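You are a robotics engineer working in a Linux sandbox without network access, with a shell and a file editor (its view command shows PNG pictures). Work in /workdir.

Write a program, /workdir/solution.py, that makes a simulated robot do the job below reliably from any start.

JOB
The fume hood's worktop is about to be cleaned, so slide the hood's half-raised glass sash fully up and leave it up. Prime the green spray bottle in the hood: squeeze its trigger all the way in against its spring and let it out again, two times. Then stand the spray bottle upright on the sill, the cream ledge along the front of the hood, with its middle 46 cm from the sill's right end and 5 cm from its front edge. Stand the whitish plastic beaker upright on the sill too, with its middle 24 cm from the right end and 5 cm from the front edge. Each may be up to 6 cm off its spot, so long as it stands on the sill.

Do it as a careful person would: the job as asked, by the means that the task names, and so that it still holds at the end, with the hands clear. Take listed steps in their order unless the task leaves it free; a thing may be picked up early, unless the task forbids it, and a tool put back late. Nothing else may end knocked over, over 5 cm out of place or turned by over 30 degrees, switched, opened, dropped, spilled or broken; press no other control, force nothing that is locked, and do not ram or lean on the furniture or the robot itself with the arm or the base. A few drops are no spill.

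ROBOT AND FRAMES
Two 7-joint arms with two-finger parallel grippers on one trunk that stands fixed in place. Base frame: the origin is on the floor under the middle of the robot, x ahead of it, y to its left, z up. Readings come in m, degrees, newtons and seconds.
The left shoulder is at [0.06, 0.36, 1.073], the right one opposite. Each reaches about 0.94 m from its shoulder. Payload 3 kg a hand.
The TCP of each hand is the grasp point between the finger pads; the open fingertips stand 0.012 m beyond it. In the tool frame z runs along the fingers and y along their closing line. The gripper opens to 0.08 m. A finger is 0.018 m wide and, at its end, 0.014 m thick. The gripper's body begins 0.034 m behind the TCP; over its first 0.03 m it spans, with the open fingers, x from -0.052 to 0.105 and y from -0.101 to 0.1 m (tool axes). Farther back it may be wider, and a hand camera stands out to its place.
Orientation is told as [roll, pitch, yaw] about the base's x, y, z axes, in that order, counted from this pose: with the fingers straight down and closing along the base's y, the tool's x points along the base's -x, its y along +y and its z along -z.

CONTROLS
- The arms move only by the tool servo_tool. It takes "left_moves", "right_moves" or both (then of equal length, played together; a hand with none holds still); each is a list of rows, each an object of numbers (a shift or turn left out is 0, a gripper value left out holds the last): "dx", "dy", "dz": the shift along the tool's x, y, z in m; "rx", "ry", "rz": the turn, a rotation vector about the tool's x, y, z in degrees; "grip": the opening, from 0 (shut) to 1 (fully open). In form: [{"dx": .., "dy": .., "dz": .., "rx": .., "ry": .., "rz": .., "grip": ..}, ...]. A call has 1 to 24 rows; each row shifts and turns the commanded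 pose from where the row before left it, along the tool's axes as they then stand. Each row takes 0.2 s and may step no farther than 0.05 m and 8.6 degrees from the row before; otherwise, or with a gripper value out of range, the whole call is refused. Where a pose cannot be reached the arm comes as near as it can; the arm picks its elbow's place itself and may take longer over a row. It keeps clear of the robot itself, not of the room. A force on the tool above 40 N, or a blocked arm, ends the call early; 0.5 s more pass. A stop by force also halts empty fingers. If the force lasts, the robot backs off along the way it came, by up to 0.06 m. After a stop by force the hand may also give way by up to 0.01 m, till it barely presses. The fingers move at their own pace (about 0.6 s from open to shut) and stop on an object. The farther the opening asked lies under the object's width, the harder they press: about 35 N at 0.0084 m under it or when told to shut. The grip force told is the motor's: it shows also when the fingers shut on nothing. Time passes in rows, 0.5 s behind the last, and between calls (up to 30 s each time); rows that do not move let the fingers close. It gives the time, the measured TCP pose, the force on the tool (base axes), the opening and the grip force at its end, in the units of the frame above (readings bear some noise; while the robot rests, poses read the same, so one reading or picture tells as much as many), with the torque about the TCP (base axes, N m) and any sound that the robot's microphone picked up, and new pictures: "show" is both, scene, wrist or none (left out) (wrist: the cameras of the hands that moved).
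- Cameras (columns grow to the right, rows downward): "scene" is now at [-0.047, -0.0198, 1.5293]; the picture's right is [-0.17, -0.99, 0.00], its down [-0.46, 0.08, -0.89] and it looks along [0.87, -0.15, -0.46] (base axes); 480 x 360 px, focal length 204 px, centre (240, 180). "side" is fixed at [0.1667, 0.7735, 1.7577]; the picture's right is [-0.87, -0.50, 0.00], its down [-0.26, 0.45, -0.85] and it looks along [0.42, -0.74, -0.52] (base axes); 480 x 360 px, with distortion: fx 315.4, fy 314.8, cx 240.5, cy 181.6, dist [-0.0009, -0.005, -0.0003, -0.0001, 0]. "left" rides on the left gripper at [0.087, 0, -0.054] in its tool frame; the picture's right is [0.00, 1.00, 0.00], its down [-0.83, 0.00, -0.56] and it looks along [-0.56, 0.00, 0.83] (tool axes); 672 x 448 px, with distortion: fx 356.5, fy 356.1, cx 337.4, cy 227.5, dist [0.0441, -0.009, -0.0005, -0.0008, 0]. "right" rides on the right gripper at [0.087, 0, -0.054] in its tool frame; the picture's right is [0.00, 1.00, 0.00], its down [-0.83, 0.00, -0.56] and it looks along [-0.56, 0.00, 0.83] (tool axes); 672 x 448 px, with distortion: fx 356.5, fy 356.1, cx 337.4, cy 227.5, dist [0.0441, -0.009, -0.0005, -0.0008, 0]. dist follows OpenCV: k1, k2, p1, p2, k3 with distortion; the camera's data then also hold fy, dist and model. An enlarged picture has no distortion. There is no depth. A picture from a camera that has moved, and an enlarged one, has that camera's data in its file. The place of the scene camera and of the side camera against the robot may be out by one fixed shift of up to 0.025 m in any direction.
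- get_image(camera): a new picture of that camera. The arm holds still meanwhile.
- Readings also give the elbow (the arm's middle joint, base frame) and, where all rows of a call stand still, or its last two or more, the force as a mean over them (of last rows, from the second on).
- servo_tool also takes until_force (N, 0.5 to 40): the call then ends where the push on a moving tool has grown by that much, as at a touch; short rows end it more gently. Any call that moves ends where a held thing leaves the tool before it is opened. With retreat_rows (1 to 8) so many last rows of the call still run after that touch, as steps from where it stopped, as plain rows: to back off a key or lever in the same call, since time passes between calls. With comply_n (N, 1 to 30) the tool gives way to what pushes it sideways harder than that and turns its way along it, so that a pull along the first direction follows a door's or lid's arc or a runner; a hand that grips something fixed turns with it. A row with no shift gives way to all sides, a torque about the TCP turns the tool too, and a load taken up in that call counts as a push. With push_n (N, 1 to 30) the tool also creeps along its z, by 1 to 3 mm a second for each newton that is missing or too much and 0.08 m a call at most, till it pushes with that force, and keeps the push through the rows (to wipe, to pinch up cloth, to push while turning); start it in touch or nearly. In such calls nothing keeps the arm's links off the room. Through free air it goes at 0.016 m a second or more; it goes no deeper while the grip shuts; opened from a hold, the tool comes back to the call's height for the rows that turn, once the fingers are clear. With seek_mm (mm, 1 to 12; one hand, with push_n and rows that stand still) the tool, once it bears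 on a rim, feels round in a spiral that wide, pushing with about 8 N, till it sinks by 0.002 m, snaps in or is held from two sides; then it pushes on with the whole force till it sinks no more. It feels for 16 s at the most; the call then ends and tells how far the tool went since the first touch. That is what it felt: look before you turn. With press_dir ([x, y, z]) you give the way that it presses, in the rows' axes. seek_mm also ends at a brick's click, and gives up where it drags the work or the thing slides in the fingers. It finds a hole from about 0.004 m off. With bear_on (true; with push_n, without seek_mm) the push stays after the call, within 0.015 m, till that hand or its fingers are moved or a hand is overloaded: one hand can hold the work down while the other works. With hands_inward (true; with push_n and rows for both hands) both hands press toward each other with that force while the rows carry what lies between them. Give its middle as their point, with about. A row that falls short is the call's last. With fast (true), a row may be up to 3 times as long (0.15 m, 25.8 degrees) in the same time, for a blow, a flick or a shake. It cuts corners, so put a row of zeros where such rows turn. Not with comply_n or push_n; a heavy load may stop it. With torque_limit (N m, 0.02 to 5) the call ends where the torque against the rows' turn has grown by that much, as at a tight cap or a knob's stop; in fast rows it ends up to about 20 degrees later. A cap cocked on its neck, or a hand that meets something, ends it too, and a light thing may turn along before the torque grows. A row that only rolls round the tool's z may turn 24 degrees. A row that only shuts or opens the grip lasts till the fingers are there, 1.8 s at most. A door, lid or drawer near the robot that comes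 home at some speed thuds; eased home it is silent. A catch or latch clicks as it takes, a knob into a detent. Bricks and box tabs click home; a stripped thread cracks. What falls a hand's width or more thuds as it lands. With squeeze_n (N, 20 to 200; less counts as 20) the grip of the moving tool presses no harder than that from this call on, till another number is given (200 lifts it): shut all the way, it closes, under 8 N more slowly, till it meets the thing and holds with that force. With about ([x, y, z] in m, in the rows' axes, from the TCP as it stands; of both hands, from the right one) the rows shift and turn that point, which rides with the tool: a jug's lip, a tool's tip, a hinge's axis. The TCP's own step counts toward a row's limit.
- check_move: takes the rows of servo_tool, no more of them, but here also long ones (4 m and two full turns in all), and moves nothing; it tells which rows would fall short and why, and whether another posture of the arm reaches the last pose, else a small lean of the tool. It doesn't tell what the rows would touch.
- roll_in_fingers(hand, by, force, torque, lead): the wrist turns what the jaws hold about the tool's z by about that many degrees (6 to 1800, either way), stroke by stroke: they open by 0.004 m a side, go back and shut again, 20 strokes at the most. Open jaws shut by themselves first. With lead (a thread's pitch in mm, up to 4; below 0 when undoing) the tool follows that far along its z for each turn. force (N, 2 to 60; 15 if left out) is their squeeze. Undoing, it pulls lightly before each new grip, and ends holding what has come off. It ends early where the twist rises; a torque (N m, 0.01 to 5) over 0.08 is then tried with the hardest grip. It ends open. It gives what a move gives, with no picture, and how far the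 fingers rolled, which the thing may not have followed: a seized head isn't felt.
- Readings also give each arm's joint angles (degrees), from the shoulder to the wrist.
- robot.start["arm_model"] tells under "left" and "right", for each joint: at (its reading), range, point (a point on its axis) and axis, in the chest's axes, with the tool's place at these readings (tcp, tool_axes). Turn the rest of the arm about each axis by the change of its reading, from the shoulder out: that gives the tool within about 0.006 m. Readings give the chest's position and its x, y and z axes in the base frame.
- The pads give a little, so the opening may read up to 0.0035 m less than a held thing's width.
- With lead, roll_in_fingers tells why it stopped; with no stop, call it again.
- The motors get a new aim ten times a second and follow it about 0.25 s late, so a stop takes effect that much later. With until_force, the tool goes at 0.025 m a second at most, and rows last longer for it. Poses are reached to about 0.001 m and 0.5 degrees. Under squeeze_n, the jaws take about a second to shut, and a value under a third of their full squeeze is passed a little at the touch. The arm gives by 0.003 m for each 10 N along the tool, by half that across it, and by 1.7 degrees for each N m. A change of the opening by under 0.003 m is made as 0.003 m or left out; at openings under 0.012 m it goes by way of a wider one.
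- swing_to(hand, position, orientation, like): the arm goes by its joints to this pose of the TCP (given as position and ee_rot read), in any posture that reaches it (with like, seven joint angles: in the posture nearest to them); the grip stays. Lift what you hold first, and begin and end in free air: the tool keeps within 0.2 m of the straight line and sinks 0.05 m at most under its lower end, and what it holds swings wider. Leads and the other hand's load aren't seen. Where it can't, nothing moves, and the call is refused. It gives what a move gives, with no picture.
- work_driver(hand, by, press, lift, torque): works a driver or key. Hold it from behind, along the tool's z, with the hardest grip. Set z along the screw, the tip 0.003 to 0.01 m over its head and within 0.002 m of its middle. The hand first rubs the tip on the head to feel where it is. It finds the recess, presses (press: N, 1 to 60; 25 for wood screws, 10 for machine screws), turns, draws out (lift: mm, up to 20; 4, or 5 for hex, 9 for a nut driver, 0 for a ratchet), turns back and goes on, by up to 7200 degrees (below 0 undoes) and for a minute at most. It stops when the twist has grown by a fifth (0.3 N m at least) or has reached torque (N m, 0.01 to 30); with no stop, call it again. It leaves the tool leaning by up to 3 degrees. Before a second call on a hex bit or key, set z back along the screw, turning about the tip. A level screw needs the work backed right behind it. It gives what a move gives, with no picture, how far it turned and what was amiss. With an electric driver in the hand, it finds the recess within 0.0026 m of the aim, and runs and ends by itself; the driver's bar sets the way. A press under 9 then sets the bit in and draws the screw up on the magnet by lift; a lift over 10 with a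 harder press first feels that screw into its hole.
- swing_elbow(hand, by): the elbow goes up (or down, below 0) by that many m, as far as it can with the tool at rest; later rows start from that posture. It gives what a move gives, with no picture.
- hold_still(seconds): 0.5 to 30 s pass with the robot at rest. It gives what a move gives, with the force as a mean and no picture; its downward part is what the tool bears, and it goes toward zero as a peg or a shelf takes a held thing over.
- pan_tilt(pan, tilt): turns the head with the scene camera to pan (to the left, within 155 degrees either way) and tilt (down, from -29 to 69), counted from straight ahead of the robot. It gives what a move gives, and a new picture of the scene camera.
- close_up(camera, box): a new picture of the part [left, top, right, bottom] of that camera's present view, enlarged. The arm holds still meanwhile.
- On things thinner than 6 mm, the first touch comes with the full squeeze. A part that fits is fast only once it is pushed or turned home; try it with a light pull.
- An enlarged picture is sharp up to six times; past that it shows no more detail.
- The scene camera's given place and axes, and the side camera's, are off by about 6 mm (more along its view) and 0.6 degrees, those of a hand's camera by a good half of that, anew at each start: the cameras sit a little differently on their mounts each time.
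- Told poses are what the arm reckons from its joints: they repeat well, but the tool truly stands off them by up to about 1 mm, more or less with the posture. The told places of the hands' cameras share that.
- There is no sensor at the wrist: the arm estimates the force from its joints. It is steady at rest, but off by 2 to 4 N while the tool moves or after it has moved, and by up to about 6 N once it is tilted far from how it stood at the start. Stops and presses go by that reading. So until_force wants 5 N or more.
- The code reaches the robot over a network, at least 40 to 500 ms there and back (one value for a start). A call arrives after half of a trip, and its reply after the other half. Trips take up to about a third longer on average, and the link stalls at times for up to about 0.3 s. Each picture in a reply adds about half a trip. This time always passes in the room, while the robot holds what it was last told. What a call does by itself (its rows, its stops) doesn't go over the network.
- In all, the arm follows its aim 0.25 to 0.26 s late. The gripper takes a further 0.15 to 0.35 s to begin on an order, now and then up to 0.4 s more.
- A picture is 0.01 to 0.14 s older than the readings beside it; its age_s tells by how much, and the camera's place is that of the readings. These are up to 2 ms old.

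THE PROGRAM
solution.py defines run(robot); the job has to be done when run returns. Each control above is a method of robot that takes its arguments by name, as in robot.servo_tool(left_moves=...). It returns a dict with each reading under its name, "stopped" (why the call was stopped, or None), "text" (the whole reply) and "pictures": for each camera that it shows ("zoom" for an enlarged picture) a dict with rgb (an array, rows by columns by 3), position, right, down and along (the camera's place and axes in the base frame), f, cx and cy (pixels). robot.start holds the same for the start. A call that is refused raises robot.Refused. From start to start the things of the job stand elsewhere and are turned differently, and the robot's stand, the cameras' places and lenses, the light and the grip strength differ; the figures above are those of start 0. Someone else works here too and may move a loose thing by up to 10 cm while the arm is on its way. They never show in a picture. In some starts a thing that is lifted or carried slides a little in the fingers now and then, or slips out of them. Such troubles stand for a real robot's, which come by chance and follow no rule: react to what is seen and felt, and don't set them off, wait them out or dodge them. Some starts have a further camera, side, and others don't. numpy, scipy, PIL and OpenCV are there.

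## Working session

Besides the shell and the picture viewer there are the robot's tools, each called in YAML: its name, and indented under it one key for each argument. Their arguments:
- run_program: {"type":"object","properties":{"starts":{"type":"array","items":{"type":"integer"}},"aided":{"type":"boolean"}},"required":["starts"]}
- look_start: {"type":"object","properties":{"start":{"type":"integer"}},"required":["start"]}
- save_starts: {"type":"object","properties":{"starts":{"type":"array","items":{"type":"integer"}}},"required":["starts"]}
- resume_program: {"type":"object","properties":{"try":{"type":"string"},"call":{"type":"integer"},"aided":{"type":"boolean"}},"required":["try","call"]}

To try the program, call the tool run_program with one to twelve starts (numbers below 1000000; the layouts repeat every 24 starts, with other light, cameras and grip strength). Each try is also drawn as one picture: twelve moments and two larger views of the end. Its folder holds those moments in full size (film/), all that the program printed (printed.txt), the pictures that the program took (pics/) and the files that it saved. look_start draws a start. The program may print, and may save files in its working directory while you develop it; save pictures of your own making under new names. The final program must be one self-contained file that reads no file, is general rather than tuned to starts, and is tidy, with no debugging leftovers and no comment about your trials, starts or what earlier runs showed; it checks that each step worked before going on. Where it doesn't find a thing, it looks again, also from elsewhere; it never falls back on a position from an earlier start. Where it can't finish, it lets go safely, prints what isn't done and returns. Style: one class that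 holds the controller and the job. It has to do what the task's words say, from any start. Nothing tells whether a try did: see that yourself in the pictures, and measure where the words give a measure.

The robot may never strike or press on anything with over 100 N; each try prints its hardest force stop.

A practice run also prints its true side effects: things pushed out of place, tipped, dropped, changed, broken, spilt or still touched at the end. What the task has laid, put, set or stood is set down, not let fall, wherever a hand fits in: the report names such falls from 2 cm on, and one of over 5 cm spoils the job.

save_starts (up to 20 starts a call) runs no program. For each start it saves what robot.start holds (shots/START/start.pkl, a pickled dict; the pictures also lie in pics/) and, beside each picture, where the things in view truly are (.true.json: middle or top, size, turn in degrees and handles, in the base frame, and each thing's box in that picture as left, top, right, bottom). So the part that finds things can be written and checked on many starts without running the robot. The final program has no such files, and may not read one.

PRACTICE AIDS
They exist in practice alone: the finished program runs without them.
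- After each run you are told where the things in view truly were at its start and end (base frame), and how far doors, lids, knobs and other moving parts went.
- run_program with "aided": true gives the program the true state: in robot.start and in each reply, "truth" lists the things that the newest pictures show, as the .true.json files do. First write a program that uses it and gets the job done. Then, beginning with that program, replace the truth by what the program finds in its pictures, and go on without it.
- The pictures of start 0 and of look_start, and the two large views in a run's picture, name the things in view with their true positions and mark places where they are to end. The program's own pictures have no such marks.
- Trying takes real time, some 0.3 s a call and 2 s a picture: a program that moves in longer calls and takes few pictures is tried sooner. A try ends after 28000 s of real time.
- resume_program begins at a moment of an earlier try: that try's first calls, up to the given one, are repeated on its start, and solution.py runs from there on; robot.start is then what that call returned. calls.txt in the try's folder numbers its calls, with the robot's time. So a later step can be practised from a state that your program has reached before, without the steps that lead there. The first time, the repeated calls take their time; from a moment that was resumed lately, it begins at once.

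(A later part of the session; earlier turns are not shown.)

```bash
cd /workdir && cp solution.py good_014.py && cat > tmp/scan.py <<'E'
import glob,re,sys,numpy as np
for f in sorted(glob.glob(f'runs/{sys.argv[1]}_*/dev.txt')):
    L=open(f).read().splitlines(); out=[]; last={}
    for i,l in enumerate(L):
        m=re.search(r'plan (\w+) (\w+)',l)
        if m and m.group(2)!='None': out.append(m.group(2))
        m=re.search(r'(bottle|beaker): \[ ?(-?[\d.]+) +(-?[\d.]+) +([\d.]+) *\] n=(-?\d+) lean=([\d.]+)',l)
        if m:
            p=np.array([float(m.group(k)) for k in (2,3)]); n=m.group(1)
            if n not in last or np.linalg.norm(p-last[n][0])>0.008 or abs(int(m.group(5))-last[n][1])>8: out.append(f"{n[:3]}({p[0]*1000:.0f},{p[1]*1000:.0f}"+(f",n{m.group(5)},l{float(m.group(6)):.0f})" if n=='bottle' else ')'))
            last[n]=(p,int(m.group(5)))
        if re.search(r'(bottle|beaker): None',l): out.append('NONE'+l.split()[0][:3])
        if 'stopped' in l and 'changed by as much' not in l: out.append('STOP:'+l[l.index('stopped'):][30:70])
        if re.search(r"\[.*(thud|heard)",l): out.append('SOUND'+l[-60:])
    print(f[9:17],' '.join(out))
E
python3 tmp/scan.py 014; grep -h "q[0-9-]" runs/014*/dev.txt | awk '{print $1,substr($2,2)}' | sort -k1,1 -k2,2n | awk '{a[$1]=a[$1]" "$2; n[$1]++} END{for(k in a) print k,n[k],substr(a[k],1,200)}'
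```

```text
start100 bot(155,131,n-173,l1) bea(127,320) trigger neck bot(51,457,n-99,l0) wall bea(50,237)
start103 bot(180,119,n-30,l1) bea(126,320) neck bot(155,114,n-78,l1) neck bot(152,118,n-115,l1) trigger bot(153,116,n-117,l1) bot(149,123,n-112,l1) neck bot(54,459,n-94,l1) wall bea(48,240)
start108 bot(157,117,n143,l1) bea(128,321) head bot(153,113,n115,l1) neck bot(153,117,n74,l1) trigger bot(157,125,n77,l2) bot(168,127,n76,l4) bot(153,133,n77,l3) bot(155,122,n69,l1) neck bot(49,461,n93,l0) wall bea(50,241)
start110 bot(167,101,n174,l1) bea(128,320) head bot(149,123,n122,l2) neck bot(151,114,n120,l1) bot(154,113,n71,l0) trigger bot(153,123,n75,l2) bot(159,117,n73,l1) bot(166,122,n73,l4) bot(154,118,n66,l0) neck bot(51,457,n94,l1) wall bea(50,241)
start111 bot(160,129,n-40,l1) bea(126,322) neck bot(157,113,n-90,l1) neck bot(149,114,n-118,l1) trigger bot(156,97,n-120,l4) bot(146,100,n-121,l3) bot(139,96,n-123,l3) bot(139,105,n-117,l1) neck bot(50,461,n-92,l1) wall bea(45,243)
start113 bot(172,118,n-161,l1) bea(126,319) neck bot(181,109,n-158,l2) bot(149,110,n-130,l1) trigger neck bot(47,459,n-89,l0) wall bea(46,243)
start114 bot(178,124,n-7,l1) bea(128,320) neck bot(151,113,n31,l1) trigger bot(152,116,n30,l0) neck bot(48,461,n90,l0) wall bea(50,245)
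start116 bot(171,112,n39,l1) bea(128,320) trigger neck bot(53,458,n87,l1) wall bea(48,241)
start117 bot(140,97,n176,l5) bea(128,321) neck bot(156,108,n-126,l0) trigger bot(157,100,n-130,l2) bot(150,109,n-124,l2) neck bot(51,456,n-84,l0) wall bea(49,241)
start119 bot(168,108,n-12,l1) bea(126,320) neck bot(151,116,n30,l1) trigger neck bot(47,460,n89,l0) wall bea(50,237)
start96/ bot(174,131,n-170,l1) bea(128,319) neck bot(153,110,n-137,l0) trigger bot(144,106,n-143,l2) bot(154,109,n-132,l1) neck bot(51,456,n-95,l1) wall bea(45,240)
start97/ bot(171,126,n155,l1) bea(128,320) head bot(151,111,n127,l1) neck bot(159,117,n72,l0) trigger bot(165,125,n75,l3) bot(162,137,n76,l4) bot(156,125,n70,l2) neck bot(54,460,n90,l0) wall bea(44,240)
beaker 84  0.63 0.64 0.64 0.64 0.64 0.64 0.64 0.64 0.64 0.65 0.65 0.65 0.65 0.66 0.66 0.66 0.66 0.66 0.66 0.67 0.67 0.67 0.67 0.67 0.67 0.67 0.67 0.68 0.68 0.69 0.69 0.70 0.70 0.70 0.71 0.71 0.71 0.71 0.71 0.71
handle 36  0.60 0.62 0.64 0.64 0.64 0.65 0.65 0.66 0.66 0.68 0.69 0.69 0.70 0.70 0.71 0.71 0.72 0.72 0.72 0.72 0.73 0.73 0.73 0.73 0.73 0.74 0.74 0.75 0.75 0.75 0.75 0.76 0.76 0.76 0.77 0.79
bottle 168  0.42 0.42 0.43 0.43 0.43 0.44 0.44 0.45 0.45 0.46 0.47 0.47 0.48 0.49 0.50 0.50 0.50 0.50 0.52 0.52 0.55 0.60 0.61 0.62 0.62 0.63 0.63 0.63 0.63 0.63 0.64 0.64 0.64 0.64 0.65 0.66 0.66 0.66 0.66 0.67
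```

View /workdir/runs/014_start110/film.png

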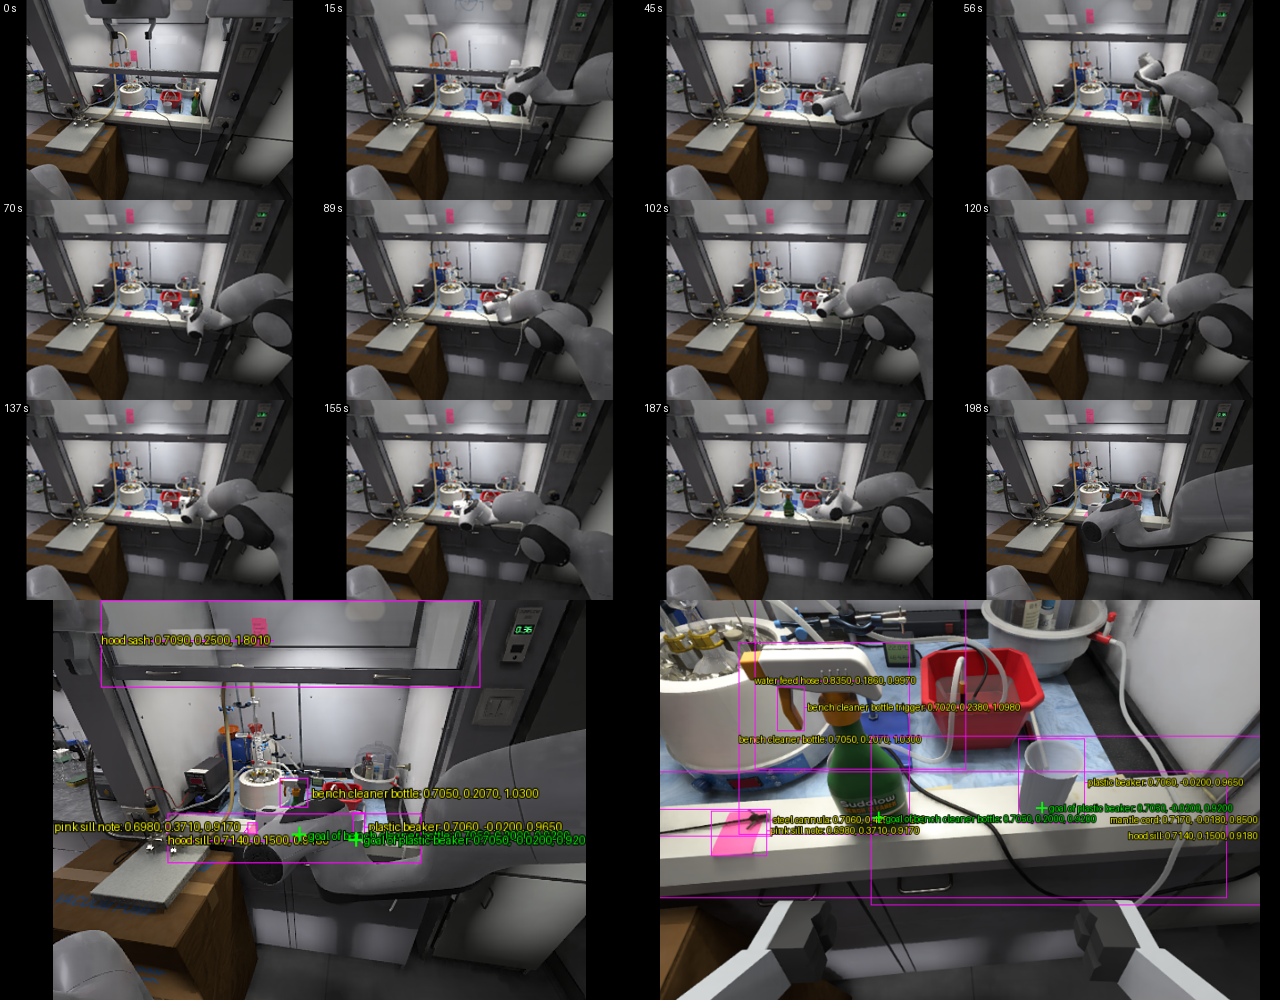

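```bash
cd /workdir && ls && cat build.sh && wc -l src/*.py && cat src/0_head.py
```

```text
base.py
build.sh
e1.py
e2.py
e3.py
good_014.py
kin.py
mk.sh
mock.py
mock2.py
mont.py
ortho.py
pics
runs
shots
solution.py
src
src_011
start0
t1.py
t2.py
t3.py
t4.py
t5.py
tab.py
tmp
vis.py
#!/bin/bash
cat src/0_head.py src/1_see.py src/2_ctl.py src/3_look.py src/4_job.py src/9_dev.py > solution.py
  165 src/0_head.py
  308 src/1_see.py
  219 src/2_ctl.py
   90 src/3_look.py
   62 src/3_stub.py
  319 src/4_job.py
   21 src/8_stub.py
   79 src/9_dev.py
   25 src/x1.py
   28 src/x2.py
 1316 total
"""Raise the fume hood's sash, prime the spray bottle, and stand it and the beaker on the sill.

All work is planned in the hood's frame: its origin is on the floor under the sill's front right
corner, x runs into the hood, y along the sill to the left and z up. Poses are 4 x 4 matrices.
Lengths are in metres and angles in degrees, except for the joint angles (radians).
"""
import contextlib
import itertools
import warnings
from types import SimpleNamespace

import cv2
import numpy as np
from scipy.optimize import minimize
from scipy.spatial.transform import Rotation

# The hood.
WORKTOP, SILL, SILL_FRONT, SILL_BACK = 0.896, 0.918, 0.011, 0.093
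SILL_EDGES = [                                  # one end, the other, and the way to the brighter side
    *[[(SILL_FRONT, y, SILL), (SILL_FRONT, y + 0.14, SILL), (1, 0, 0)] for y in (0.01, 0.15, 0.35)],
    *[[(-0.005, y, 0.878), (-0.005, y + 0.14, 0.878), (0.7, 0, 0.7)] for y in (0.08, 0.35)],
    *[[(SILL_BACK, y, SILL), (SILL_BACK, y + 0.09, SILL), (-1, 0, 0)] for y in (0.01, 0.15)]]
END_EDGES = [[(0.014, 0.006, SILL), (0.075, 0.006, SILL), (0, 1, 0)],
             [(0.105, 0.0055, 0.912), (0.145, 0.0055, 0.912), (0, -1, 0)],
             [(0.145, 0.0055, 0.912), (0.19, 0.0055, 0.912), (0, -1, 0)]]
HANDLE_X, HANDLE_Y, HANDLE_LENGTH = 0.014, 0.185, 0.09
RAIL_X, RAIL_BELOW, RAIL_ABOVE = 0.038, 0.0225, 0.0165   # the sash's lower rail, about its handle
SASH_PULL = 24                                  # newtons; more than the sash's friction
FIXTURES = [                                    # boxes to keep clear of: x, x, y, y, z, z
    (-0.016, 1, -1, 0.004, 0, 3),               # right wall and post
    (-0.06, 1, -1, -0.13, 0, 3),                # cabinet beside the hood
    (-0.065, 0, -0.097, -0.04, 1.148, 1.206),   # gas knob
    (-0.045, 0, -0.11, -0.05, 0.9, 0.99),       # plug
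    (0, SILL_BACK, 0, 1.02, 0, SILL),           # sill
    (0, 1, 0, 1.02, 0, WORKTOP),                # worktop
    (0.163, 0.35, 0.208, 0.39, 0, 0.999),       # cooling bath
    (0.16, 0.3, 0.3, 0.38, 0, 1.035),           # its hoses
    (0.36, 1, 0, 0.25, 0, 1.2),                 # desiccator
    (0.11, 1, 0.52, 1.02, 0, 1.06),             # heating mantle
    (0.2, 1, 0.44, 1.02, 0, 1.5),               # stand and glassware
    (-0.1, 1, 0.7, 1.02, 0, 1.5),               # gas hose
    (-0.6, 0, 0.7, 1.5, 0, 1.05),               # box in front of the hood
]
TURNING_SPOTS = [(0.153, 0.114), (0.145, 0.123)]   # free worktop beside the bath, the flatter one first

# The job: where the two things are to stand (from the sill's front edge, from its right end).
SPOTS, SPOT_TOLERANCE = {"bottle": (0.05, 0.46), "beaker": (0.05, 0.24)}, 0.04
SQUEEZES = 2

# The spray bottle, about its axis and from its foot; the nozzle points along its x.
NECK_GRIP, TRIGGER_GRIP, HEAD_GRIP = 0.139, 0.168, 0.215
COLLAR_RADIUS, TRIGGER_OUT, TRIGGER_IN = 0.0165, 0.0475, 0.0365
TRIGGER_SPAN = ((TRIGGER_OUT - COLLAR_RADIUS) / 2, 0, TRIGGER_GRIP)
BOTTLE_BALLS = ([(x, y, z, 0.012) for x in (-0.028, 0, 0.028) for y in (-0.014, 0.014)
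                 for z in (0.012, 0.045, 0.075)] + [(0, 0, 0.1, 0.032), (0, 0, 0.145, 0.017)]
                + [(x, 0, z, 0.017) for x in (-0.024, 0.008, 0.042) for z in (0.17, 0.21)])
BOTTLE_RINGS = [                                # round parts: the colour, and rings of (z, half length, half width)
    ("label", [(0.003, 0.04, 0.0228), (0.068, 0.04, 0.0228)]),
    ("green", [(0.068, 0.04, 0.0228), (0.077, 0.0397, 0.023), (0.091, 0.035, 0.022), (0.1356, 0.0135, 0.0135)]),
    ("green", [(0.13, 0.012, 0.012), (0.1617, 0.012, 0.012)]),
    ("orange", [(0.1617, 0.015, 0.015), (0.1755, 0.015, 0.015)]),
    ("orange", [(0.1755, 0.0093, 0.0093), (0.195, 0.0093, 0.0093)])]
BOTTLE_SLABS = [                                # flat parts: the colour, half the thickness, and corners (x, z)
    ("orange", 0.0055, [(0.031, 0.202), (0.0365, 0.202), (0.0465, 0.175), (0.0405, 0.175)]),
    ("orange", 0.0055, [(0.0465, 0.175), (0.0405, 0.175), (0.0395, 0.156), (0.0435, 0.156)]),
    ("orange", 0.006, [(0.0435, 0.2065), (0.057, 0.2065), (0.057, 0.22), (0.0435, 0.22)]),
    ("white", 0.011, [(0.0435, 0.2023), (0.0435, 0.224), (-0.025, 0.224), (-0.017, 0.192), (0.013, 0.192)]),
    ("white", 0.011, [(-0.017, 0.192), (-0.025, 0.224), (-0.033, 0.213), (-0.039, 0.185), (-0.036, 0.181)])]

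# The beaker.
BEAKER_HEIGHT, BEAKER_RIM, BEAKER_BASE, BEAKER_GRIP = 0.094, 0.0318, 0.026, 0.074
BEAKER_BALLS = ([(0.024 * np.cos(a), 0.024 * np.sin(a), 0.089, 0.009) for a in np.arange(12) * np.pi / 6]
                + [(0, 0, 0.065, 0.031), (0, 0, 0.027, 0.027)])

# The hand, in the tool's frame.
FULL_OPENING, EMPTY_JAWS = 0.08, 0.012
GRIPS = {     # the opening to come in with, how far the thing may be turned from the plan, its widths, the squeeze
    "neck": SimpleNamespace(opening=0.06, askew=10, widths=(0.022, 0.0315), squeeze=200),
    "head": SimpleNamespace(opening=0.06, askew=6, widths=(0.015, 0.036), squeeze=200),
    "wall": SimpleNamespace(opening=0.08, askew=180, widths=(0.045, 0.068), squeeze=20),
    "trigger": SimpleNamespace(opening=0.08, askew=6)}
NECK_RISE, NECK_OPENING = 0.007, 0.043          # the jaws pass under the trigger, then rise off the sloping shoulder
FINGERS_DOWN = np.diag([-1.0, 1.0, -1.0])
CAMERA_PLACE, CAMERA_DIP = np.array([0.0864, 0, -0.0533]), 34.26
FINGER_EDGES = np.array([                       # from the pad's face: one end, the other, the way across
    [(0.0082, 0.0093, -0.004), (0.0082, 0.0093, 0.009), (0, 1, 0)],
    [(0.0082, 0.0142, -0.004), (0.0082, 0.0142, 0.009), (0, 1, 0)],
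    [(0.0082, 0.001, 0.01), (0.0082, 0.013, 0.01), (0.7, 0, 0.7)],
    [(0.006, 0.0085, -0.0049), (-0.005, 0.0085, -0.0049), (0, 1, 0)],
    [(0.0072, 0.0094, -0.0059), (0.0072, 0.0125, -0.01), (0, 0.78, 0.62)]])
FINGER_BLOCKS = [[(-0.001, 0.011), (0.015, 0.011), (-0.001, -0.006), (0.016, -0.006)],
                 [(0.008, -0.004), (0.016, -0.004), (0.018, -0.02), (0.03, -0.02)]]
HAND_BALLS = ([(0, 0, -0.23, 0.05), (0, 0, -0.19, 0.05), (0, 0, -0.14, 0.046), (0, 0.075, -0.13, 0.025),
               (0, -0.08, -0.13, 0.025), (0.091, 0, -0.068, 0.02), (-0.034, 0, -0.062, 0.022)]
              + [(x, y, -0.045, 0.01) for x in (-0.011, 0.011) for y in np.linspace(-0.092, 0.092, 9)]
              + [(0, y, -0.085, 0.029) for y in np.linspace(-0.072, 0.072, 5)])
FINGER_BALLS = [(0, s * y, z, 0.011) for s in (-1, 1) for y, z in ((0.047, 0.002), (0.056, -0.024))]
LEVEL_POSTURE = np.array([35.0, 10.0, -15.0, 120.0, -130.0, 45.0, -35.0])   # elbow up, camera on top
MIN_CLEARANCE, GOOD_CLEARANCE = 0.005, 0.02


def wrap(angle):
    return (angle + 180) % 360 - 180


def turned(axis, angle):
    return Rotation.from_euler(axis, angle, degrees=True).as_matrix()


def pose(position, axes):
    result = np.eye(4)
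    result[:3, :3], result[:3, 3] = axes, position
    return result


def apply(frame, points):
    return np.asarray(points, float) @ frame[:3, :3].T + frame[:3, 3]


def aimed(position, heading, pitch, roll=0):
    """The tool pose with the fingers along a heading, pitched down, and the camera on top."""
    return pose(position, turned("z", heading) @ turned("y", pitch - 90) @ FINGERS_DOWN @ turned("z", 180 + roll))


def backed(tool, distance):
    """The tool drawn back from what it points at, rising by 30 degrees at the most."""
    way = tool[:3, 2].copy()
    way[2] = max(way[2], -0.577 * np.linalg.norm(way[:2]))
    return pose(tool[:3, 3] - distance * way / np.linalg.norm(way), tool[:3, :3])


def lookout(kind, hold):
    """A pose before a grip from which the hand's camera sees the whole of the thing."""
    heading, pitch = np.degrees([np.arctan2(hold[1, 2], hold[0, 2]), -np.arcsin(hold[2, 2])])
    if kind == "head":
        return backed(aimed(hold[:3, 3] - (0, 0, 0.05), heading, 15), 0.13)
    return aimed(backed(hold, 0.1 + max(0, pitch - 30) / 750)[:3, 3], heading, min(pitch, 30))


def shifted(tool, shift):
    return pose(tool[:3, 3] + shift, tool[:3, :3])


def raised(tool, height):
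    return shifted(tool, (0, 0, height))


def heading_of(frame):
    return np.degrees(np.arctan2(frame[1, 0], frame[0, 0]))


def lean_of(frame):
    return np.degrees(np.arccos(min(1.0, frame[2, 2])))


def gap_between(a, b):
    """How far two poses lie apart: the distance and the angle."""
    return (np.linalg.norm(a[:3, 3] - b[:3, 3]),
            np.degrees(Rotation.from_matrix(a[:3, :3].T @ b[:3, :3]).magnitude()))


def placed_balls(frame, balls):
    balls = np.array(balls)
    return np.column_stack([apply(frame, balls[:, :3]), balls[:, 3]])
```

```bash
cd /workdir && cat src/1_see.py
```

```text
def prepared(shot):
    """A picture with its camera: the pose in the base frame and the lens."""
    rgb = np.asarray(shot["rgb"], np.float32)
    return SimpleNamespace(
        rgb=rgb, light=np.log(rgb.mean(2) + 10), hidden=np.zeros(rgb.shape[:2], np.uint8),
        camera=pose(shot["position"], np.column_stack([shot["right"], shot["down"], shot["along"]])),
        focal=np.array([shot["f"], shot.get("fy", shot["f"])]), centre=np.array([shot["cx"], shot["cy"]]) - 0.5,
        lens=np.zeros(5) if shot.get("dist") is None else np.array(shot["dist"]))


def project(picture, points):
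    local = (points - picture.camera[:3, 3]) @ picture.camera[:3, :3]
    flat = local[..., :2] / np.maximum(local[..., 2:], 1e-3)
    square = np.minimum((flat ** 2).sum(-1, keepdims=True), 3)
    k1, k2, p1, p2, k3 = picture.lens
    scale = 1 + square * (k1 + square * (k2 + square * k3)) + 2 * (p2 * flat[..., :1] + p1 * flat[..., 1:])
    return picture.centre + picture.focal * (flat * scale + square * [p2, p1])


def smoothed(picture, layer, blur):
    """A blurred layer of the picture, which is NaN where the fingers hide the view."""
    layer = cv2.GaussianBlur(layer, (0, 0), blur)
    layer[picture.hidden > 0] = np.nan
    return layer


def sample(picture, layer, points):
    """The layer's values at rows and columns of points; NaN where they aren't in view."""
    return cv2.remap(layer, project(picture, points).astype(np.float32), None, cv2.INTER_LINEAR,
                     borderValue=(np.nan,) * 4)


def climb(score, start, step, halvings):
    """Raise a score, which takes rows of parameters, by ever finer steps; gives the parameters and it."""
    here = np.array(start, float)
    moves = np.array(list(itertools.product(*[(0, -size, size) if size else (0,) for size in np.broadcast_to(step, here.shape)])))
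    for _ in range(halvings + 1):
        for _ in range(12):
            scores = score(here + moves)
            here = here + moves[scores.argmax()]
            if scores.argmax() == 0:
                break
        moves = moves / 2
    return here, scores.max()


def contrast(picture, layer, points, across):
    """How much higher the layer is on one side of these edge points; 0 where that can't be seen."""
    return np.nan_to_num(sample(picture, layer, points + across) - sample(picture, layer, points - across))


def along_edges(edges, count):
    """Evenly spread points on straight edges, and for each the way across its edge."""
    edges = np.asarray(edges, float)
    return np.linspace(edges[:, 0], edges[:, 1], count, axis=1).reshape(-1, 3), np.repeat(edges[:, 2], count, 0)


def seen_from(picture, camera):
    return SimpleNamespace(**{**vars(picture), "camera": camera})


def fill(canvas, pixels, value):
    """Paint the convex outline of these pixel positions."""
    outline = cv2.convexHull(np.round(np.clip(pixels, -5000, 5000) * 16).astype(np.int32))
    cv2.fillConvexPoly(canvas, outline, value, shift=4)


def mount(shift=0.0):
    """A hand camera's pose in its tool's frame."""
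    return pose(CAMERA_PLACE + shift, turned("y", -CAMERA_DIP) @ turned("z", 90))


def find_camera_shift(picture, width):
    """How far a hand camera sits from its told place, judged by where it sees the fingers."""
    picture = seen_from(picture, mount())
    points, across = along_edges(FINGER_EDGES + np.outer((width / 2, width / 2, 0), (0, 1, 0)), 5)
    points, across = (np.concatenate([part, part * [1, -1, 1]]) for part in (points, across))

    def score(blur):
        layer = smoothed(picture, picture.light, blur)
        return lambda shifts: np.sqrt(np.abs(contrast(picture, layer, points - shifts[:, None], 4e-4 * blur * across))).mean(1)

    shifts = np.array(list(itertools.product(np.linspace(-0.012, 0.012, 15), repeat=3)))
    starts = shifts[np.argsort(-score(2.0)(shifts))[:4]]
    fine = score(1.0)
    shift, quality = max((climb(fine, start, 6e-4, 2) for start in starts), key=lambda fit: fit[1])
    return shift if quality > 0.35 else np.zeros(3)


def hide_fingers(picture, shift, width):
    for side, block in itertools.product((-1, 1), FINGER_BLOCKS):
        corners = [(x, side * (width / 2 + y), z) for x in (-0.011, 0.0095) for y, z in block]
        fill(picture.hidden, project(seen_from(picture, mount(shift)), np.array(corners)), 1)


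def search_sill(picture):
    """Search a picture for the right end of a long bright ledge; gives the score and the hood's frame."""
    cell, best = 0.008, (0.0, None)
    layer = smoothed(picture, picture.light, 1.0)
    plan = np.stack(np.meshgrid(np.arange(0.3, 1.2, cell), np.arange(-0.9, 1.0, cell), [SILL], indexing="ij"), -1)[:, :, 0]
    bright = np.nanpercentile(layer, 98)
    for yaw in range(-75, 76, 3):
        top = sample(picture, layer, plan @ turned("z", yaw).T)

        def step(rows, columns):
            return np.nan_to_num(np.clip((top - np.roll(top, (-rows, -columns), (0, 1))) / 0.25, -1, 1))

        def mean(values, rows, columns):
            size = (columns[1] - columns[0], rows[1] - rows[0])
            return np.roll(cv2.blur(values, size, anchor=(0, 0), borderType=cv2.BORDER_CONSTANT), (-rows[0], -columns[0]), (0, 1))

        lit = np.nan_to_num(np.clip(1.5 - (bright - top) / 0.6, 0, 1))
        front, back, end = lit * step(-2, 0), lit * step(2, 0), lit * step(0, -3)
        score = (mean(front, (1, 2), (1, 55)) + mean(front, (1, 2), (1, 12)) - mean(front, (1, 2), (-14, -1))
                 + mean(back, (10, 11), (1, 30)) + mean(end, (1, 9), (1, 3)) + mean(lit, (1, 10), (1, 55))) / 5
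        row, column = np.unravel_index(score.argmax(), score.shape)
        if score[row, column] > best[0]:
            best = (score[row, column], pose(turned("z", yaw) @ (plan[row, column] * [1, 1, 0]), turned("z", yaw)))
    return best


def edge_score(pictures, edges, reach):
    """A score for rows of placings (x, y, z, yaw) of edges: how well the pictures show them there."""
    points, across = along_edges(edges, 14)
    layers = [smoothed(picture, picture.light, 1.0) for picture in pictures]

    def score(placings):
        placed = points + placings[:, None, :3] + np.radians(placings[:, None, 3:]) * (points[:, 1:2] - 0.2) * [-1, 0, 0]
        return np.sum([np.tanh(contrast(picture, layer, placed, reach * across) / 0.4).mean(1)
                       for picture, layer in zip(pictures, layers)], 0)
    return score


def fit_sill(pictures, doubt):
    """The move of the hood's frame that lays the sill's edges on those in the pictures, and its score."""
    def scan(placing, axis, edges, reaches):
        tried = placing + np.outer(np.arange(-doubt, doubt, 0.001), np.eye(4)[axis])
        return tried[sum(edge_score(pictures, edges, reach)(tried) for reach in reaches).argmax()]

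    placing = scan(np.zeros(4), 0, SILL_EDGES, (0.008, 0.016))
    for reach in (0.012, 0.005, 0.002):
        placing, quality = climb(edge_score(pictures, SILL_EDGES, reach), placing, reach * np.array([0.5, 0, 0, 100]), 2)
    placing = scan(placing, 1, END_EDGES, (0.002, 0.005, 0.013))
    return pose((placing[0] + 0.2 * np.radians(placing[3]), placing[1], 0), turned("z", placing[3])), quality


def rail_edges(end):
    return [[(RAIL_X, 0.06, z), (RAIL_X, end, z), (0, 0, np.sign(z))] for z in (-RAIL_BELOW, RAIL_ABOVE)]


def search_rail(pictures):
    """The height at which the pictures show a dark, plain band across the hood's mouth."""
    heights, total = np.arange(SILL + 0.04, 1.52, 0.004), 0
    plane = np.stack(np.meshgrid([RAIL_X], np.arange(0.06, 0.7, 0.008), heights, indexing="ij"), -1)[0]
    for picture in pictures:
        light = sample(picture, smoothed(picture, picture.light, 0.7), plane)
        above, upper, lower, below = (np.roll(light, -rows, 1) for rows in (7, 2, -3, -9))
        darker = np.minimum(above - upper, below - lower + 0.2) - np.abs(upper - lower)
        total += cv2.blur(np.nan_to_num(np.tanh(darker / 0.3)).mean(0).clip(0), (1, 5)).ravel()
    return heights[total.argmax()]


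def fit_handle(picture, height):
    """Where a close picture shows the middle of the sash's handle, near this height; or None."""
    tried = np.array(list(itertools.product(np.arange(-0.02, 0.021, 0.004), [0], height + np.arange(-0.05, 0.05, 0.001), [0])))
    start = tried[edge_score([picture], rail_edges(0.3), 0.002)(tried).argmax()]
    placing, quality = climb(edge_score([picture], rail_edges(0.3), 0.0007), start, (0.001, 0, 0.0005, 0.5), 2)
    along = np.arange(0.06, 0.36, 0.001)
    strip = np.stack(np.meshgrid([HANDLE_X], along, np.linspace(-0.004, 0.004, 9), indexing="ij"), -1)[0] + placing[:3]
    gloss = np.nan_to_num(np.ptp(sample(picture, smoothed(picture, picture.light, 1.0), strip), axis=1))
    gloss = np.convolve(np.tanh(gloss / 0.4), np.ones(round(HANDLE_LENGTH * 1000)) / (HANDLE_LENGTH * 1000), "same")
    NOTE('handle q%.2f %.2f'%(quality, gloss.max()))
    if quality < 0.3 or gloss.max() < 0.5:
        return None
    return np.array([HANDLE_X + placing[0], along[gloss > gloss.max() - 0.03].mean(), placing[2]])


def bottle_colours(picture):
    """Two layers from 0 to 1: how surely each pixel is the bottle's green, and its orange."""
    rgb = picture.rgb
    plain = (np.ptp(rgb, axis=2) < 0.3 * rgb.max(2)) & (rgb.min(2) > 70) & (rgb.max(2) < 245)
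    cast = np.median(rgb[plain], 0) if plain.any() else np.ones(3)
    red, green, blue = cv2.GaussianBlur(rgb * (cast.mean() / cast).astype(np.float32), (0, 0), 0.7).transpose(2, 0, 1)
    greens = (green - np.maximum(red, blue)) / (green + 12)
    oranges = np.minimum.reduce([(green - blue) / (green + 25) - 0.1, 3 * (green / (red + 1) - 0.25), 3 * (0.95 - green / (red + 1))])
    return np.clip(0.5 + (greens - 0.17) / 0.14, 0, 1), np.clip(0.5 + (oranges - 0.24) / 0.16, 0, 1)


def ring(z, half_length, half_width, count=20):
    """Points on a level oval; the longer it is, the squarer its ends."""
    angles = np.arange(count) * 2 * np.pi / count
    oval = np.column_stack([np.cos(angles), np.sin(angles)])
    oval = np.sign(oval) * np.abs(oval) ** (half_width / half_length) ** 0.8 * (half_length, half_width)
    return np.column_stack([oval, np.full(count, z)])


def standing(floor, x, y, heading, lean_x=0.0, lean_y=0.0):
    """The pose of a thing on a floor, leaning about the point of its axis that lies over x, y at the neck's height."""
    axes = Rotation.from_rotvec((-lean_y, lean_x, 0), degrees=True).as_matrix() @ turned("z", heading)
    return pose((x - NECK_GRIP * axes[0, 2], y - NECK_GRIP * axes[1, 2], floor), axes)


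def standing_places(step):
    """Rows of (x, y, floor) all over the sill and the worktop."""
    return np.array([(x, y, floor) for first, last, floor in ((0.025, 0.085, SILL), (0.11, 0.36, WORKTOP))
                     for x in np.arange(first, last, step) for y in np.arange(0.03, 0.7, step)])


def bottle_match(picture):
    """A function that draws the bottle at a pose; it gives the area that agrees with the picture, less the
    area that doesn't, and that as a share of the area drawn."""
    paints = {"green": (1, 0, 0), "orange": (0, 2, 0), "label": (0, 0, 1), "white": (0, 0, 0)}
    parts = ([(colour, np.concatenate([ring(*size) for size in rings])) for colour, rings in BOTTLE_RINGS]
             + [(colour, [(x, y, z) for x, z in corners for y in (-half, half)]) for colour, half, corners in BOTTLE_SLABS])
    corners = np.concatenate([points for _, points in parts])
    ends = np.cumsum([0] + [len(points) for _, points in parts])
    green, orange = bottle_colours(picture)
    worth = np.dstack([2 * green - 1, 2 * orange - 1, green]) * (picture.hidden == 0)[..., None]

    def match(bottle):
        pixels = project(picture, apply(bottle, corners))
        left, top = np.clip(pixels.min(0), 0, np.subtract(green.shape[::-1], 1)).astype(int)
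        right, bottom = np.clip(pixels.max(0) + 2, 1, green.shape[::-1]).astype(int)
        canvas = np.zeros((bottom - top, right - left, 3), np.float32)
        nozzle_in_front = (picture.camera[:3, 3] - bottle[:3, 3]) @ bottle[:3, 0] > 0.045
        for part in (0, 1, 2, 3, 4, 5, 6, 8, 9, 7) if nozzle_in_front else (5, 6, 7, 0, 1, 2, 3, 4, 8, 9):
            fill(canvas, pixels[ends[part]:ends[part + 1]] - (left, top), paints[parts[part][0]])
        match.canvas=canvas#DEV
        agreed = float(np.einsum("ijk,ijk", canvas, worth[top:bottom, left:right]))
        return agreed, agreed / (np.dot(cv2.sumElems(canvas), (1, 1, 0.5, 0)) + 300)
    return match


def settle_bottle(match, floor, start, steps, trials):
    """The best fitting placing near a start, (x, y, heading) and maybe two leans, and how well it fits."""
    simplex = np.vstack([start - np.array(steps) / len(steps), start + np.diag(steps)])
    fit = minimize(lambda placing: -match(standing(floor, *placing))[0], start, method="Nelder-Mead",
                   options={"initial_simplex": simplex, "maxfev": trials, "xatol": 1, "fatol": 0.5})
    return -fit.fun, floor, fit.x


def find_bottle(picture, guess=None, least=0.48):
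    """The pose of the bottle that stands in this picture, at a guess or anywhere; None if none does."""
    match = bottle_match(picture)
    if guess is None:
        places = standing_places(0.004)
        green, orange = (smoothed(picture, layer, 2.0) for layer in bottle_colours(picture))
        body = [(x, y, z) for z, r in ((0.075, 0.018), (0.1, 0.016), (0.13, 0.008)) for x, y in ring(0, r, r, 4)[:, :2]]
        score = (np.nan_to_num(sample(picture, green, places[:, None] + body)).mean(1)
                 + np.nan_to_num(sample(picture, orange, places[:, None] + ring(0.17, 0.01, 0.01, 4))).mean(1) / 3)
        fits = []
        for floor in (SILL, WORKTOP):
            here = score * (places[:, 2] == floor)
            if here.max() > max(0.6, 0.8 * score.max()):
                x, y, _ = places[here > here.max() - 0.05].mean(0)
                fits += [settle_bottle(match, floor, (x, y, heading), (0.008, 0.008, 15), 35) for heading in range(0, 360, 40)]
        starts = [(floor, placing) for _, floor, placing in sorted(fits, key=lambda fit: -fit[0])[:3]]
    else:
        starts = [(guess[2, 3], (*apply(guess, (0, 0, NECK_GRIP))[:2], heading_of(guess)))]
    fits = [settle_bottle(match, floor, (*placing, 0, 0), (0.004, 0.004, 8, 2, 2), 250) for floor, placing in starts]
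    if not fits:
        return None
    _, floor, placing = max(fits, key=lambda fit: fit[0])
    bottle = standing(floor, *placing)
    NOTE('bottle q%.2f'%match(bottle)[1])
    return bottle if match(bottle)[1] > least and lean_of(bottle) < 12 else None


def beaker_score(picture, reach):
    """A score for rows of (x, y, floor): is there a bright rim round a plain mouth, over plain walls?"""
    layer = smoothed(picture, picture.light, reach / 0.0035)
    outward = ring(0, 1, 1, 24)

    def mean(values, scale, unseen=0):
        return np.nan_to_num(np.tanh(values / scale), nan=unseen).mean(1)

    def score(places):
        foot = places[:, None]
        toward = np.arctan2(*(picture.camera[:2, 3] - places[:, :2]).T[::-1])[:, None]

        def wall(heights, angles):
            heights, angles = np.repeat(heights, len(angles))[:, None], toward + np.radians(np.tile(angles, len(heights)))
            across = np.dstack([np.cos(angles), np.sin(angles), 0 * angles])
            radii = BEAKER_BASE + heights * (BEAKER_RIM - BEAKER_BASE)
            return foot + heights * (0, 0, BEAKER_HEIGHT) + radii * across, 1.4 * reach * across

        inner, rim, outer, mouth = (sample(picture, layer, foot + (0, 0, BEAKER_HEIGHT) + (BEAKER_RIM + off) * outward)
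                                    for off in (-1.5 * reach, 0, 1.5 * reach, -0.012))
        sides = contrast(picture, layer, *wall((0.1, 0.3, 0.5, 0.7), (-90, 90)))
        base = contrast(picture, layer, *wall((0,), (-50, -25, 0, 25, 50)))
        face = sample(picture, layer, wall((0.25, 0.5, 0.75), (-50, -25, 0, 25, 50))[0])
        outline = (mean(rim - inner, 0.1) + mean(rim - outer, 0.1) + mean(abs(rim - outer), 0.1)
                   + mean(abs(sides), 0.15) + mean(base, 0.15))
        rough = mean(abs(mouth - np.roll(mouth, 1, 1)), 0.2, 1) + mean(abs(face[:, 5:] - face[:, :-5]), 0.2, 0.5)
        return 0.2 * outline - 0.3 * rough
    return score


def find_beaker(picture):
    """The pose of the beaker that stands in this picture; None if none does."""
    places = standing_places(0.0035)
    starts = places[np.argsort(-beaker_score(picture, 0.0045)(places))[:12]]
    fine = beaker_score(picture, 0.0025)
    place, quality = max((climb(fine, start, (0.002, 0.002, 0), 2) for start in starts), key=lambda fit: fit[1])
    NOTE('beaker q%.2f'%quality)
    return pose(place, np.eye(3)) if quality > 0.46 else None
```

```bash
cd /workdir && cat src/2_ctl.py
```

```text
class HoodJob:
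    """The robot's controller and the job it does at the fume hood."""

    def __init__(self, robot):
        self.robot = robot
        self.reading = dict(robot.start)
        self.hood = np.eye(4)          # the hood's frame in the base frame
        self.commanded = {}            # each tool's commanded pose in the base frame
        self.camera_shift = {}         # each hand camera's offset from its told place, in the tool's axes
        self.sash_edge = None          # height of the sash's lower edge
        self.things = {}               # the bottle's and the beaker's last seen poses
        self.hand = "right"
        self.squeezes = 0
        for hand in ("left", "right"):
            self.commanded[hand] = self.measured(hand)

    # ------------------------------------------------------------------ readings

    def call(self, control, **arguments):
        reply = getattr(self.robot, control)(**arguments)
        self.reading.update(reply)
        return reply

    def measured(self, hand):
        """The measured tool pose in the base frame."""
        axes = turned("xyz", self.reading[hand + "_ee_rot"]) @ FINGERS_DOWN
        return pose(self.reading[hand + "_position"], axes)

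    @property
    def tool(self):
        return np.linalg.inv(self.hood) @ self.measured(self.hand)

    @property
    def joints(self):
        return np.radians(self.reading[self.hand + "_joint angles"])

    @property
    def width(self):
        return self.reading[self.hand + "_width"]

    @property
    def force(self):
        return np.array(self.reading[self.hand + "_ft_force"])

    # ------------------------------------------------------------------ the arm's model

    def forward(self, joints):
        """Tool poses, and points on the joints' axes with these axes, for rows of joint angles."""
        model = self.robot.start["arm_model"][self.hand]
        chest = np.linalg.inv(self.hood) @ pose(self.reading["chest position"], np.transpose(self.reading["chest axes"]))
        axes, place = np.tile(chest[:3, :3], (len(joints), 1, 1)), chest[:3, 3]
        points, directions = [], []
        for point, axis, change in zip(model["point"], model["axis"], (joints - np.radians(model["at"])).T):
            axis = axis / np.linalg.norm(axis)
            points.append(axes @ point + place)
            directions.append(axes @ axis)
            axes = axes @ Rotation.from_rotvec(np.outer(change, axis)).as_matrix()
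            place = points[-1] - axes @ point
        tools = np.tile(np.eye(4), (len(joints), 1, 1))
        tools[:, :3, :3], tools[:, :3, 3] = axes @ np.transpose(model["tool_axes"]), axes @ model["tcp"] + place
        return tools, np.stack(points, 1), np.stack(directions, 1)

    def solve(self, targets, joints, rounds):
        """The joint angles for these poses by the least joint motion, and how far they fall short."""
        low, high = np.radians(self.robot.start["arm_model"][self.hand]["range"]).T
        for step in range(rounds + 1):
            tools, points, directions = self.forward(joints)
            twist = Rotation.from_matrix(targets[:, :3, :3] @ tools[:, :3, :3].transpose(0, 2, 1)).as_rotvec()
            error = np.column_stack([targets[:, :3, 3] - tools[:, :3, 3], 0.3 * twist])
            if step == rounds:
                return joints, np.linalg.norm(error, axis=1)
            jacobian = np.concatenate([np.cross(directions, tools[:, None, :3, 3] - points), 0.3 * directions], 2)
            normal = jacobian.transpose(0, 2, 1) @ jacobian + 3e-4 * np.eye(6)
            change = (jacobian @ np.linalg.solve(normal, error[..., None]))[..., 0]
            change /= np.maximum(1, np.abs(change).max(1) / 0.3)[:, None]
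            joints = np.clip(joints + change, low + 0.08, high - 0.08)

    def clearance(self, joints, avoid, loads=None):
        """The least gap from the arm to the hood and the things to avoid, and from its load to these."""
        tools, points, directions = self.forward(joints)
        elbow, wrist = points[:, 3], points[:, 4]
        ahead = directions[:, 4] * np.sign(np.sum(directions[:, 4] * (wrist - elbow), 1))[:, None]
        side = directions[:, 5] * (1 if self.hand == "right" else -1)
        flange = tools[:, :3, 3] - 0.207 * tools[:, :3, 2]
        links = [(elbow, 0.11), (wrist - 0.3 * ahead, 0.06), (wrist - 0.22 * ahead, 0.06),
                 (wrist - 0.14 * ahead + 0.07 * side, 0.045), (wrist - 0.07 * ahead + 0.08 * side, 0.045),
                 (wrist + 0.06 * side, 0.055), (wrist, 0.055), (0.7 * wrist + 0.3 * flange - 0.04 * side, 0.055)]
        on_tool = np.tile(np.array(HAND_BALLS + FINGER_BALLS), (len(joints), 1, 1))
        if loads is not None:
            on_tool = np.concatenate([on_tool, loads], 1)
        centres = np.concatenate([np.stack([centre for centre, _ in links], 1),
                                  on_tool[..., :3] @ tools[:, :3, :3].transpose(0, 2, 1) + tools[:, None, :3, 3]], 1)
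        radii = np.concatenate([[radius for _, radius in links], on_tool[0, :, 3]])
        sash = [] if "sash" not in avoid else [(HANDLE_X - 0.005, 0.08, 0, 1.02, self.sash_edge, 3)]
        boxes = np.array(FIXTURES + sash, np.float32)
        centres = centres.astype(np.float32)[:, :, None]
        outside = np.maximum(np.maximum(boxes[:, ::2] - centres, centres - boxes[:, 1::2]), 0)
        gaps = np.sqrt(np.einsum("nbki,nbki->nbk", outside, outside).min(2))
        for name in set(avoid) & set(self.things):
            balls = placed_balls(self.things[name], BOTTLE_BALLS if name == "bottle" else BEAKER_BALLS).astype(np.float32)
            apart = centres - balls[:, :3]
            gaps = np.minimum(gaps, (np.sqrt(np.einsum("nbki,nbki->nbk", apart, apart)) - balls[:, 3]).min(2))
        return (gaps - radii).min(1)

    def rehearse(self, legs, joints=None):
        """The least clearance along each of many like paths, or -1 where the arm can't follow.

        Each leg is (the poses it ends at, the things to avoid, the balls of the load or None).
        """
        count = len(legs[0][0])
        joints = np.tile(self.joints if joints is None else joints, (count, 1))
        starts = self.forward(joints)[0]
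        least = np.full(count, 1.0)
        for ends, avoid, loads in legs:
            ends = np.array(ends)
            shift = ends[:, :3, 3] - starts[:, :3, 3]
            twist = Rotation.from_matrix(starts[:, :3, :3].transpose(0, 2, 1) @ ends[:, :3, :3]).as_rotvec()
            steps = int(max(np.linalg.norm(shift, axis=1).max() / 0.03, np.linalg.norm(twist, axis=1).max() / 0.14)) + 1
            for part in np.arange(1, steps + 1) / steps:
                live = np.flatnonzero(least > -0.01)
                if not len(live):
                    return least
                targets = starts[live].copy()
                targets[:, :3, 3] += part * shift[live]
                targets[:, :3, :3] = targets[:, :3, :3] @ Rotation.from_rotvec(part * twist[live]).as_matrix()
                joints[live], short = self.solve(targets, joints[live], 3)
                gaps = self.clearance(joints[live], avoid, None if loads is None else np.array(loads)[live])
                least[live] = np.minimum(least[live], np.where(short < 0.001, gaps, -1))
            starts = ends
        return least

    @staticmethod
    def pick_best(costs, clearances):
        """The index of the cheapest choice, a tight one costing more; None if none is clear."""
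        total = np.array(costs, float) + 20 * np.maximum(0, 1 - clearances / GOOD_CLEARANCE) ** 2
        total[clearances < MIN_CLEARANCE] = np.inf
        return int(total.argmin()) if np.isfinite(total).any() else None

    # ------------------------------------------------------------------ moving

    def move(self, *targets, step=0.035, turn=7.0, opening=None, **options):
        """Move the tool through these poses in straight lines; gives why it stopped, or None."""
        rows, here = [], self.commanded[self.hand]
        for target in targets:
            target = self.hood @ target
            distance, angle = gap_between(here, target)
            count = int(max(distance / step, angle / turn)) + 1
            twist = Rotation.from_matrix(here[:3, :3].T @ target[:3, :3]).as_rotvec(degrees=True) / count
            axes = here[:3, :3]
            for _ in range(count):
                shift = axes.T @ (target[:3, 3] - here[:3, 3]) / count
                rows.append(dict(zip(("dx", "dy", "dz", "rx", "ry", "rz"), map(float, (*shift, *twist)))))
                axes = axes @ Rotation.from_rotvec(twist, degrees=True).as_matrix()
            here = target
        if opening is not None:
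            rows[0]["grip"] = opening / FULL_OPENING
        for first in range(0, len(rows), 24):
            stopped = self.call("servo_tool", **{self.hand + "_moves": rows[first:first + 24]}, **options)["stopped"]
            if stopped:
                self.commanded[self.hand] = self.measured(self.hand)
                return stopped
        self.commanded[self.hand] = here
        return None

    def reach(self, *targets, **options):
        """Move through free air and make sure that the tool arrives."""
        stopped = self.move(*targets, **options)
        distance, angle = gap_between(self.tool, targets[-1])
        if not stopped and (distance > 0.003 or angle > 1.5):
            self.commanded[self.hand] = self.measured(self.hand)
            stopped = self.move(targets[-1])
            distance, angle = gap_between(self.tool, targets[-1])
        if stopped or distance > 0.005 or angle > 2.5:
            raise RuntimeError(f"the {self.hand} hand did not get where it should: {stopped or 'it fell short'}")

    def grip(self, opening, **options):
        """Drive the jaws to an opening; gives the width that they come to."""
        if self.call("servo_tool", **{self.hand + "_moves": [{"grip": opening / FULL_OPENING}]}, **options)["stopped"]:
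            self.commanded[self.hand] = self.measured(self.hand)
        return self.width

    def swing(self, target, roll=0):
        """Take the working posture at a pose in front of the hood."""
        seed = LEVEL_POSTURE + [heading_of(self.hood) * (1 if self.hand == "right" else -1), 0, 0, 0, 0, 0, roll]
        joints, short = self.solve(target[None], np.radians(seed)[None], 40)
        on_the_way = self.clearance(np.linspace(self.joints, joints[0], 30), ["sash"])
        if short[0] > 0.001 or on_the_way.min() < MIN_CLEARANCE:
            return False
        goal = self.hood @ target
        with warnings.catch_warnings():
            warnings.simplefilter("ignore")     # level fingers are at these angles' gimbal lock
            angles = Rotation.from_matrix(goal[:3, :3] @ FINGERS_DOWN).as_euler("xyz", degrees=True)
        try:
            self.call("swing_to", hand=self.hand, position=goal[:3, 3].tolist(), orientation=angles.tolist(),
                      like=np.degrees(joints[0]).tolist())
        except self.robot.Refused:
            return False
        self.commanded[self.hand] = self.measured(self.hand)
        return gap_between(self.tool, target)[0] < 0.01

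    def choose(self, costs, legs, detours=True):
        """Pick one of many like paths; gives its index and the poses to pass on the way to its start."""
        here = self.tool
        ways = [[], [backed(here, 0.06)], [aimed((-0.04, 0.27, 1.2), -15, 15)], [aimed((-0.02, 0.3, 1.27), -5, 40)]]
        for way in ways if detours else ways[:1]:
            lead = [([via] * len(costs), legs[0][1], None) for via in way]
            best = self.pick_best(costs, self.rehearse(lead + legs))
            if best is not None:
                return best, way
        return None, None

    def park(self, hand):
        """Move an idle hand aside, before its own shoulder."""
        working, self.hand = self.hand, hand
        side = 1 if hand == "left" else -1
        self.move(np.linalg.inv(self.hood) @ pose((0.27, 0.42 * side, 1.5), FINGERS_DOWN), step=0.045)
        self.hand = working
```

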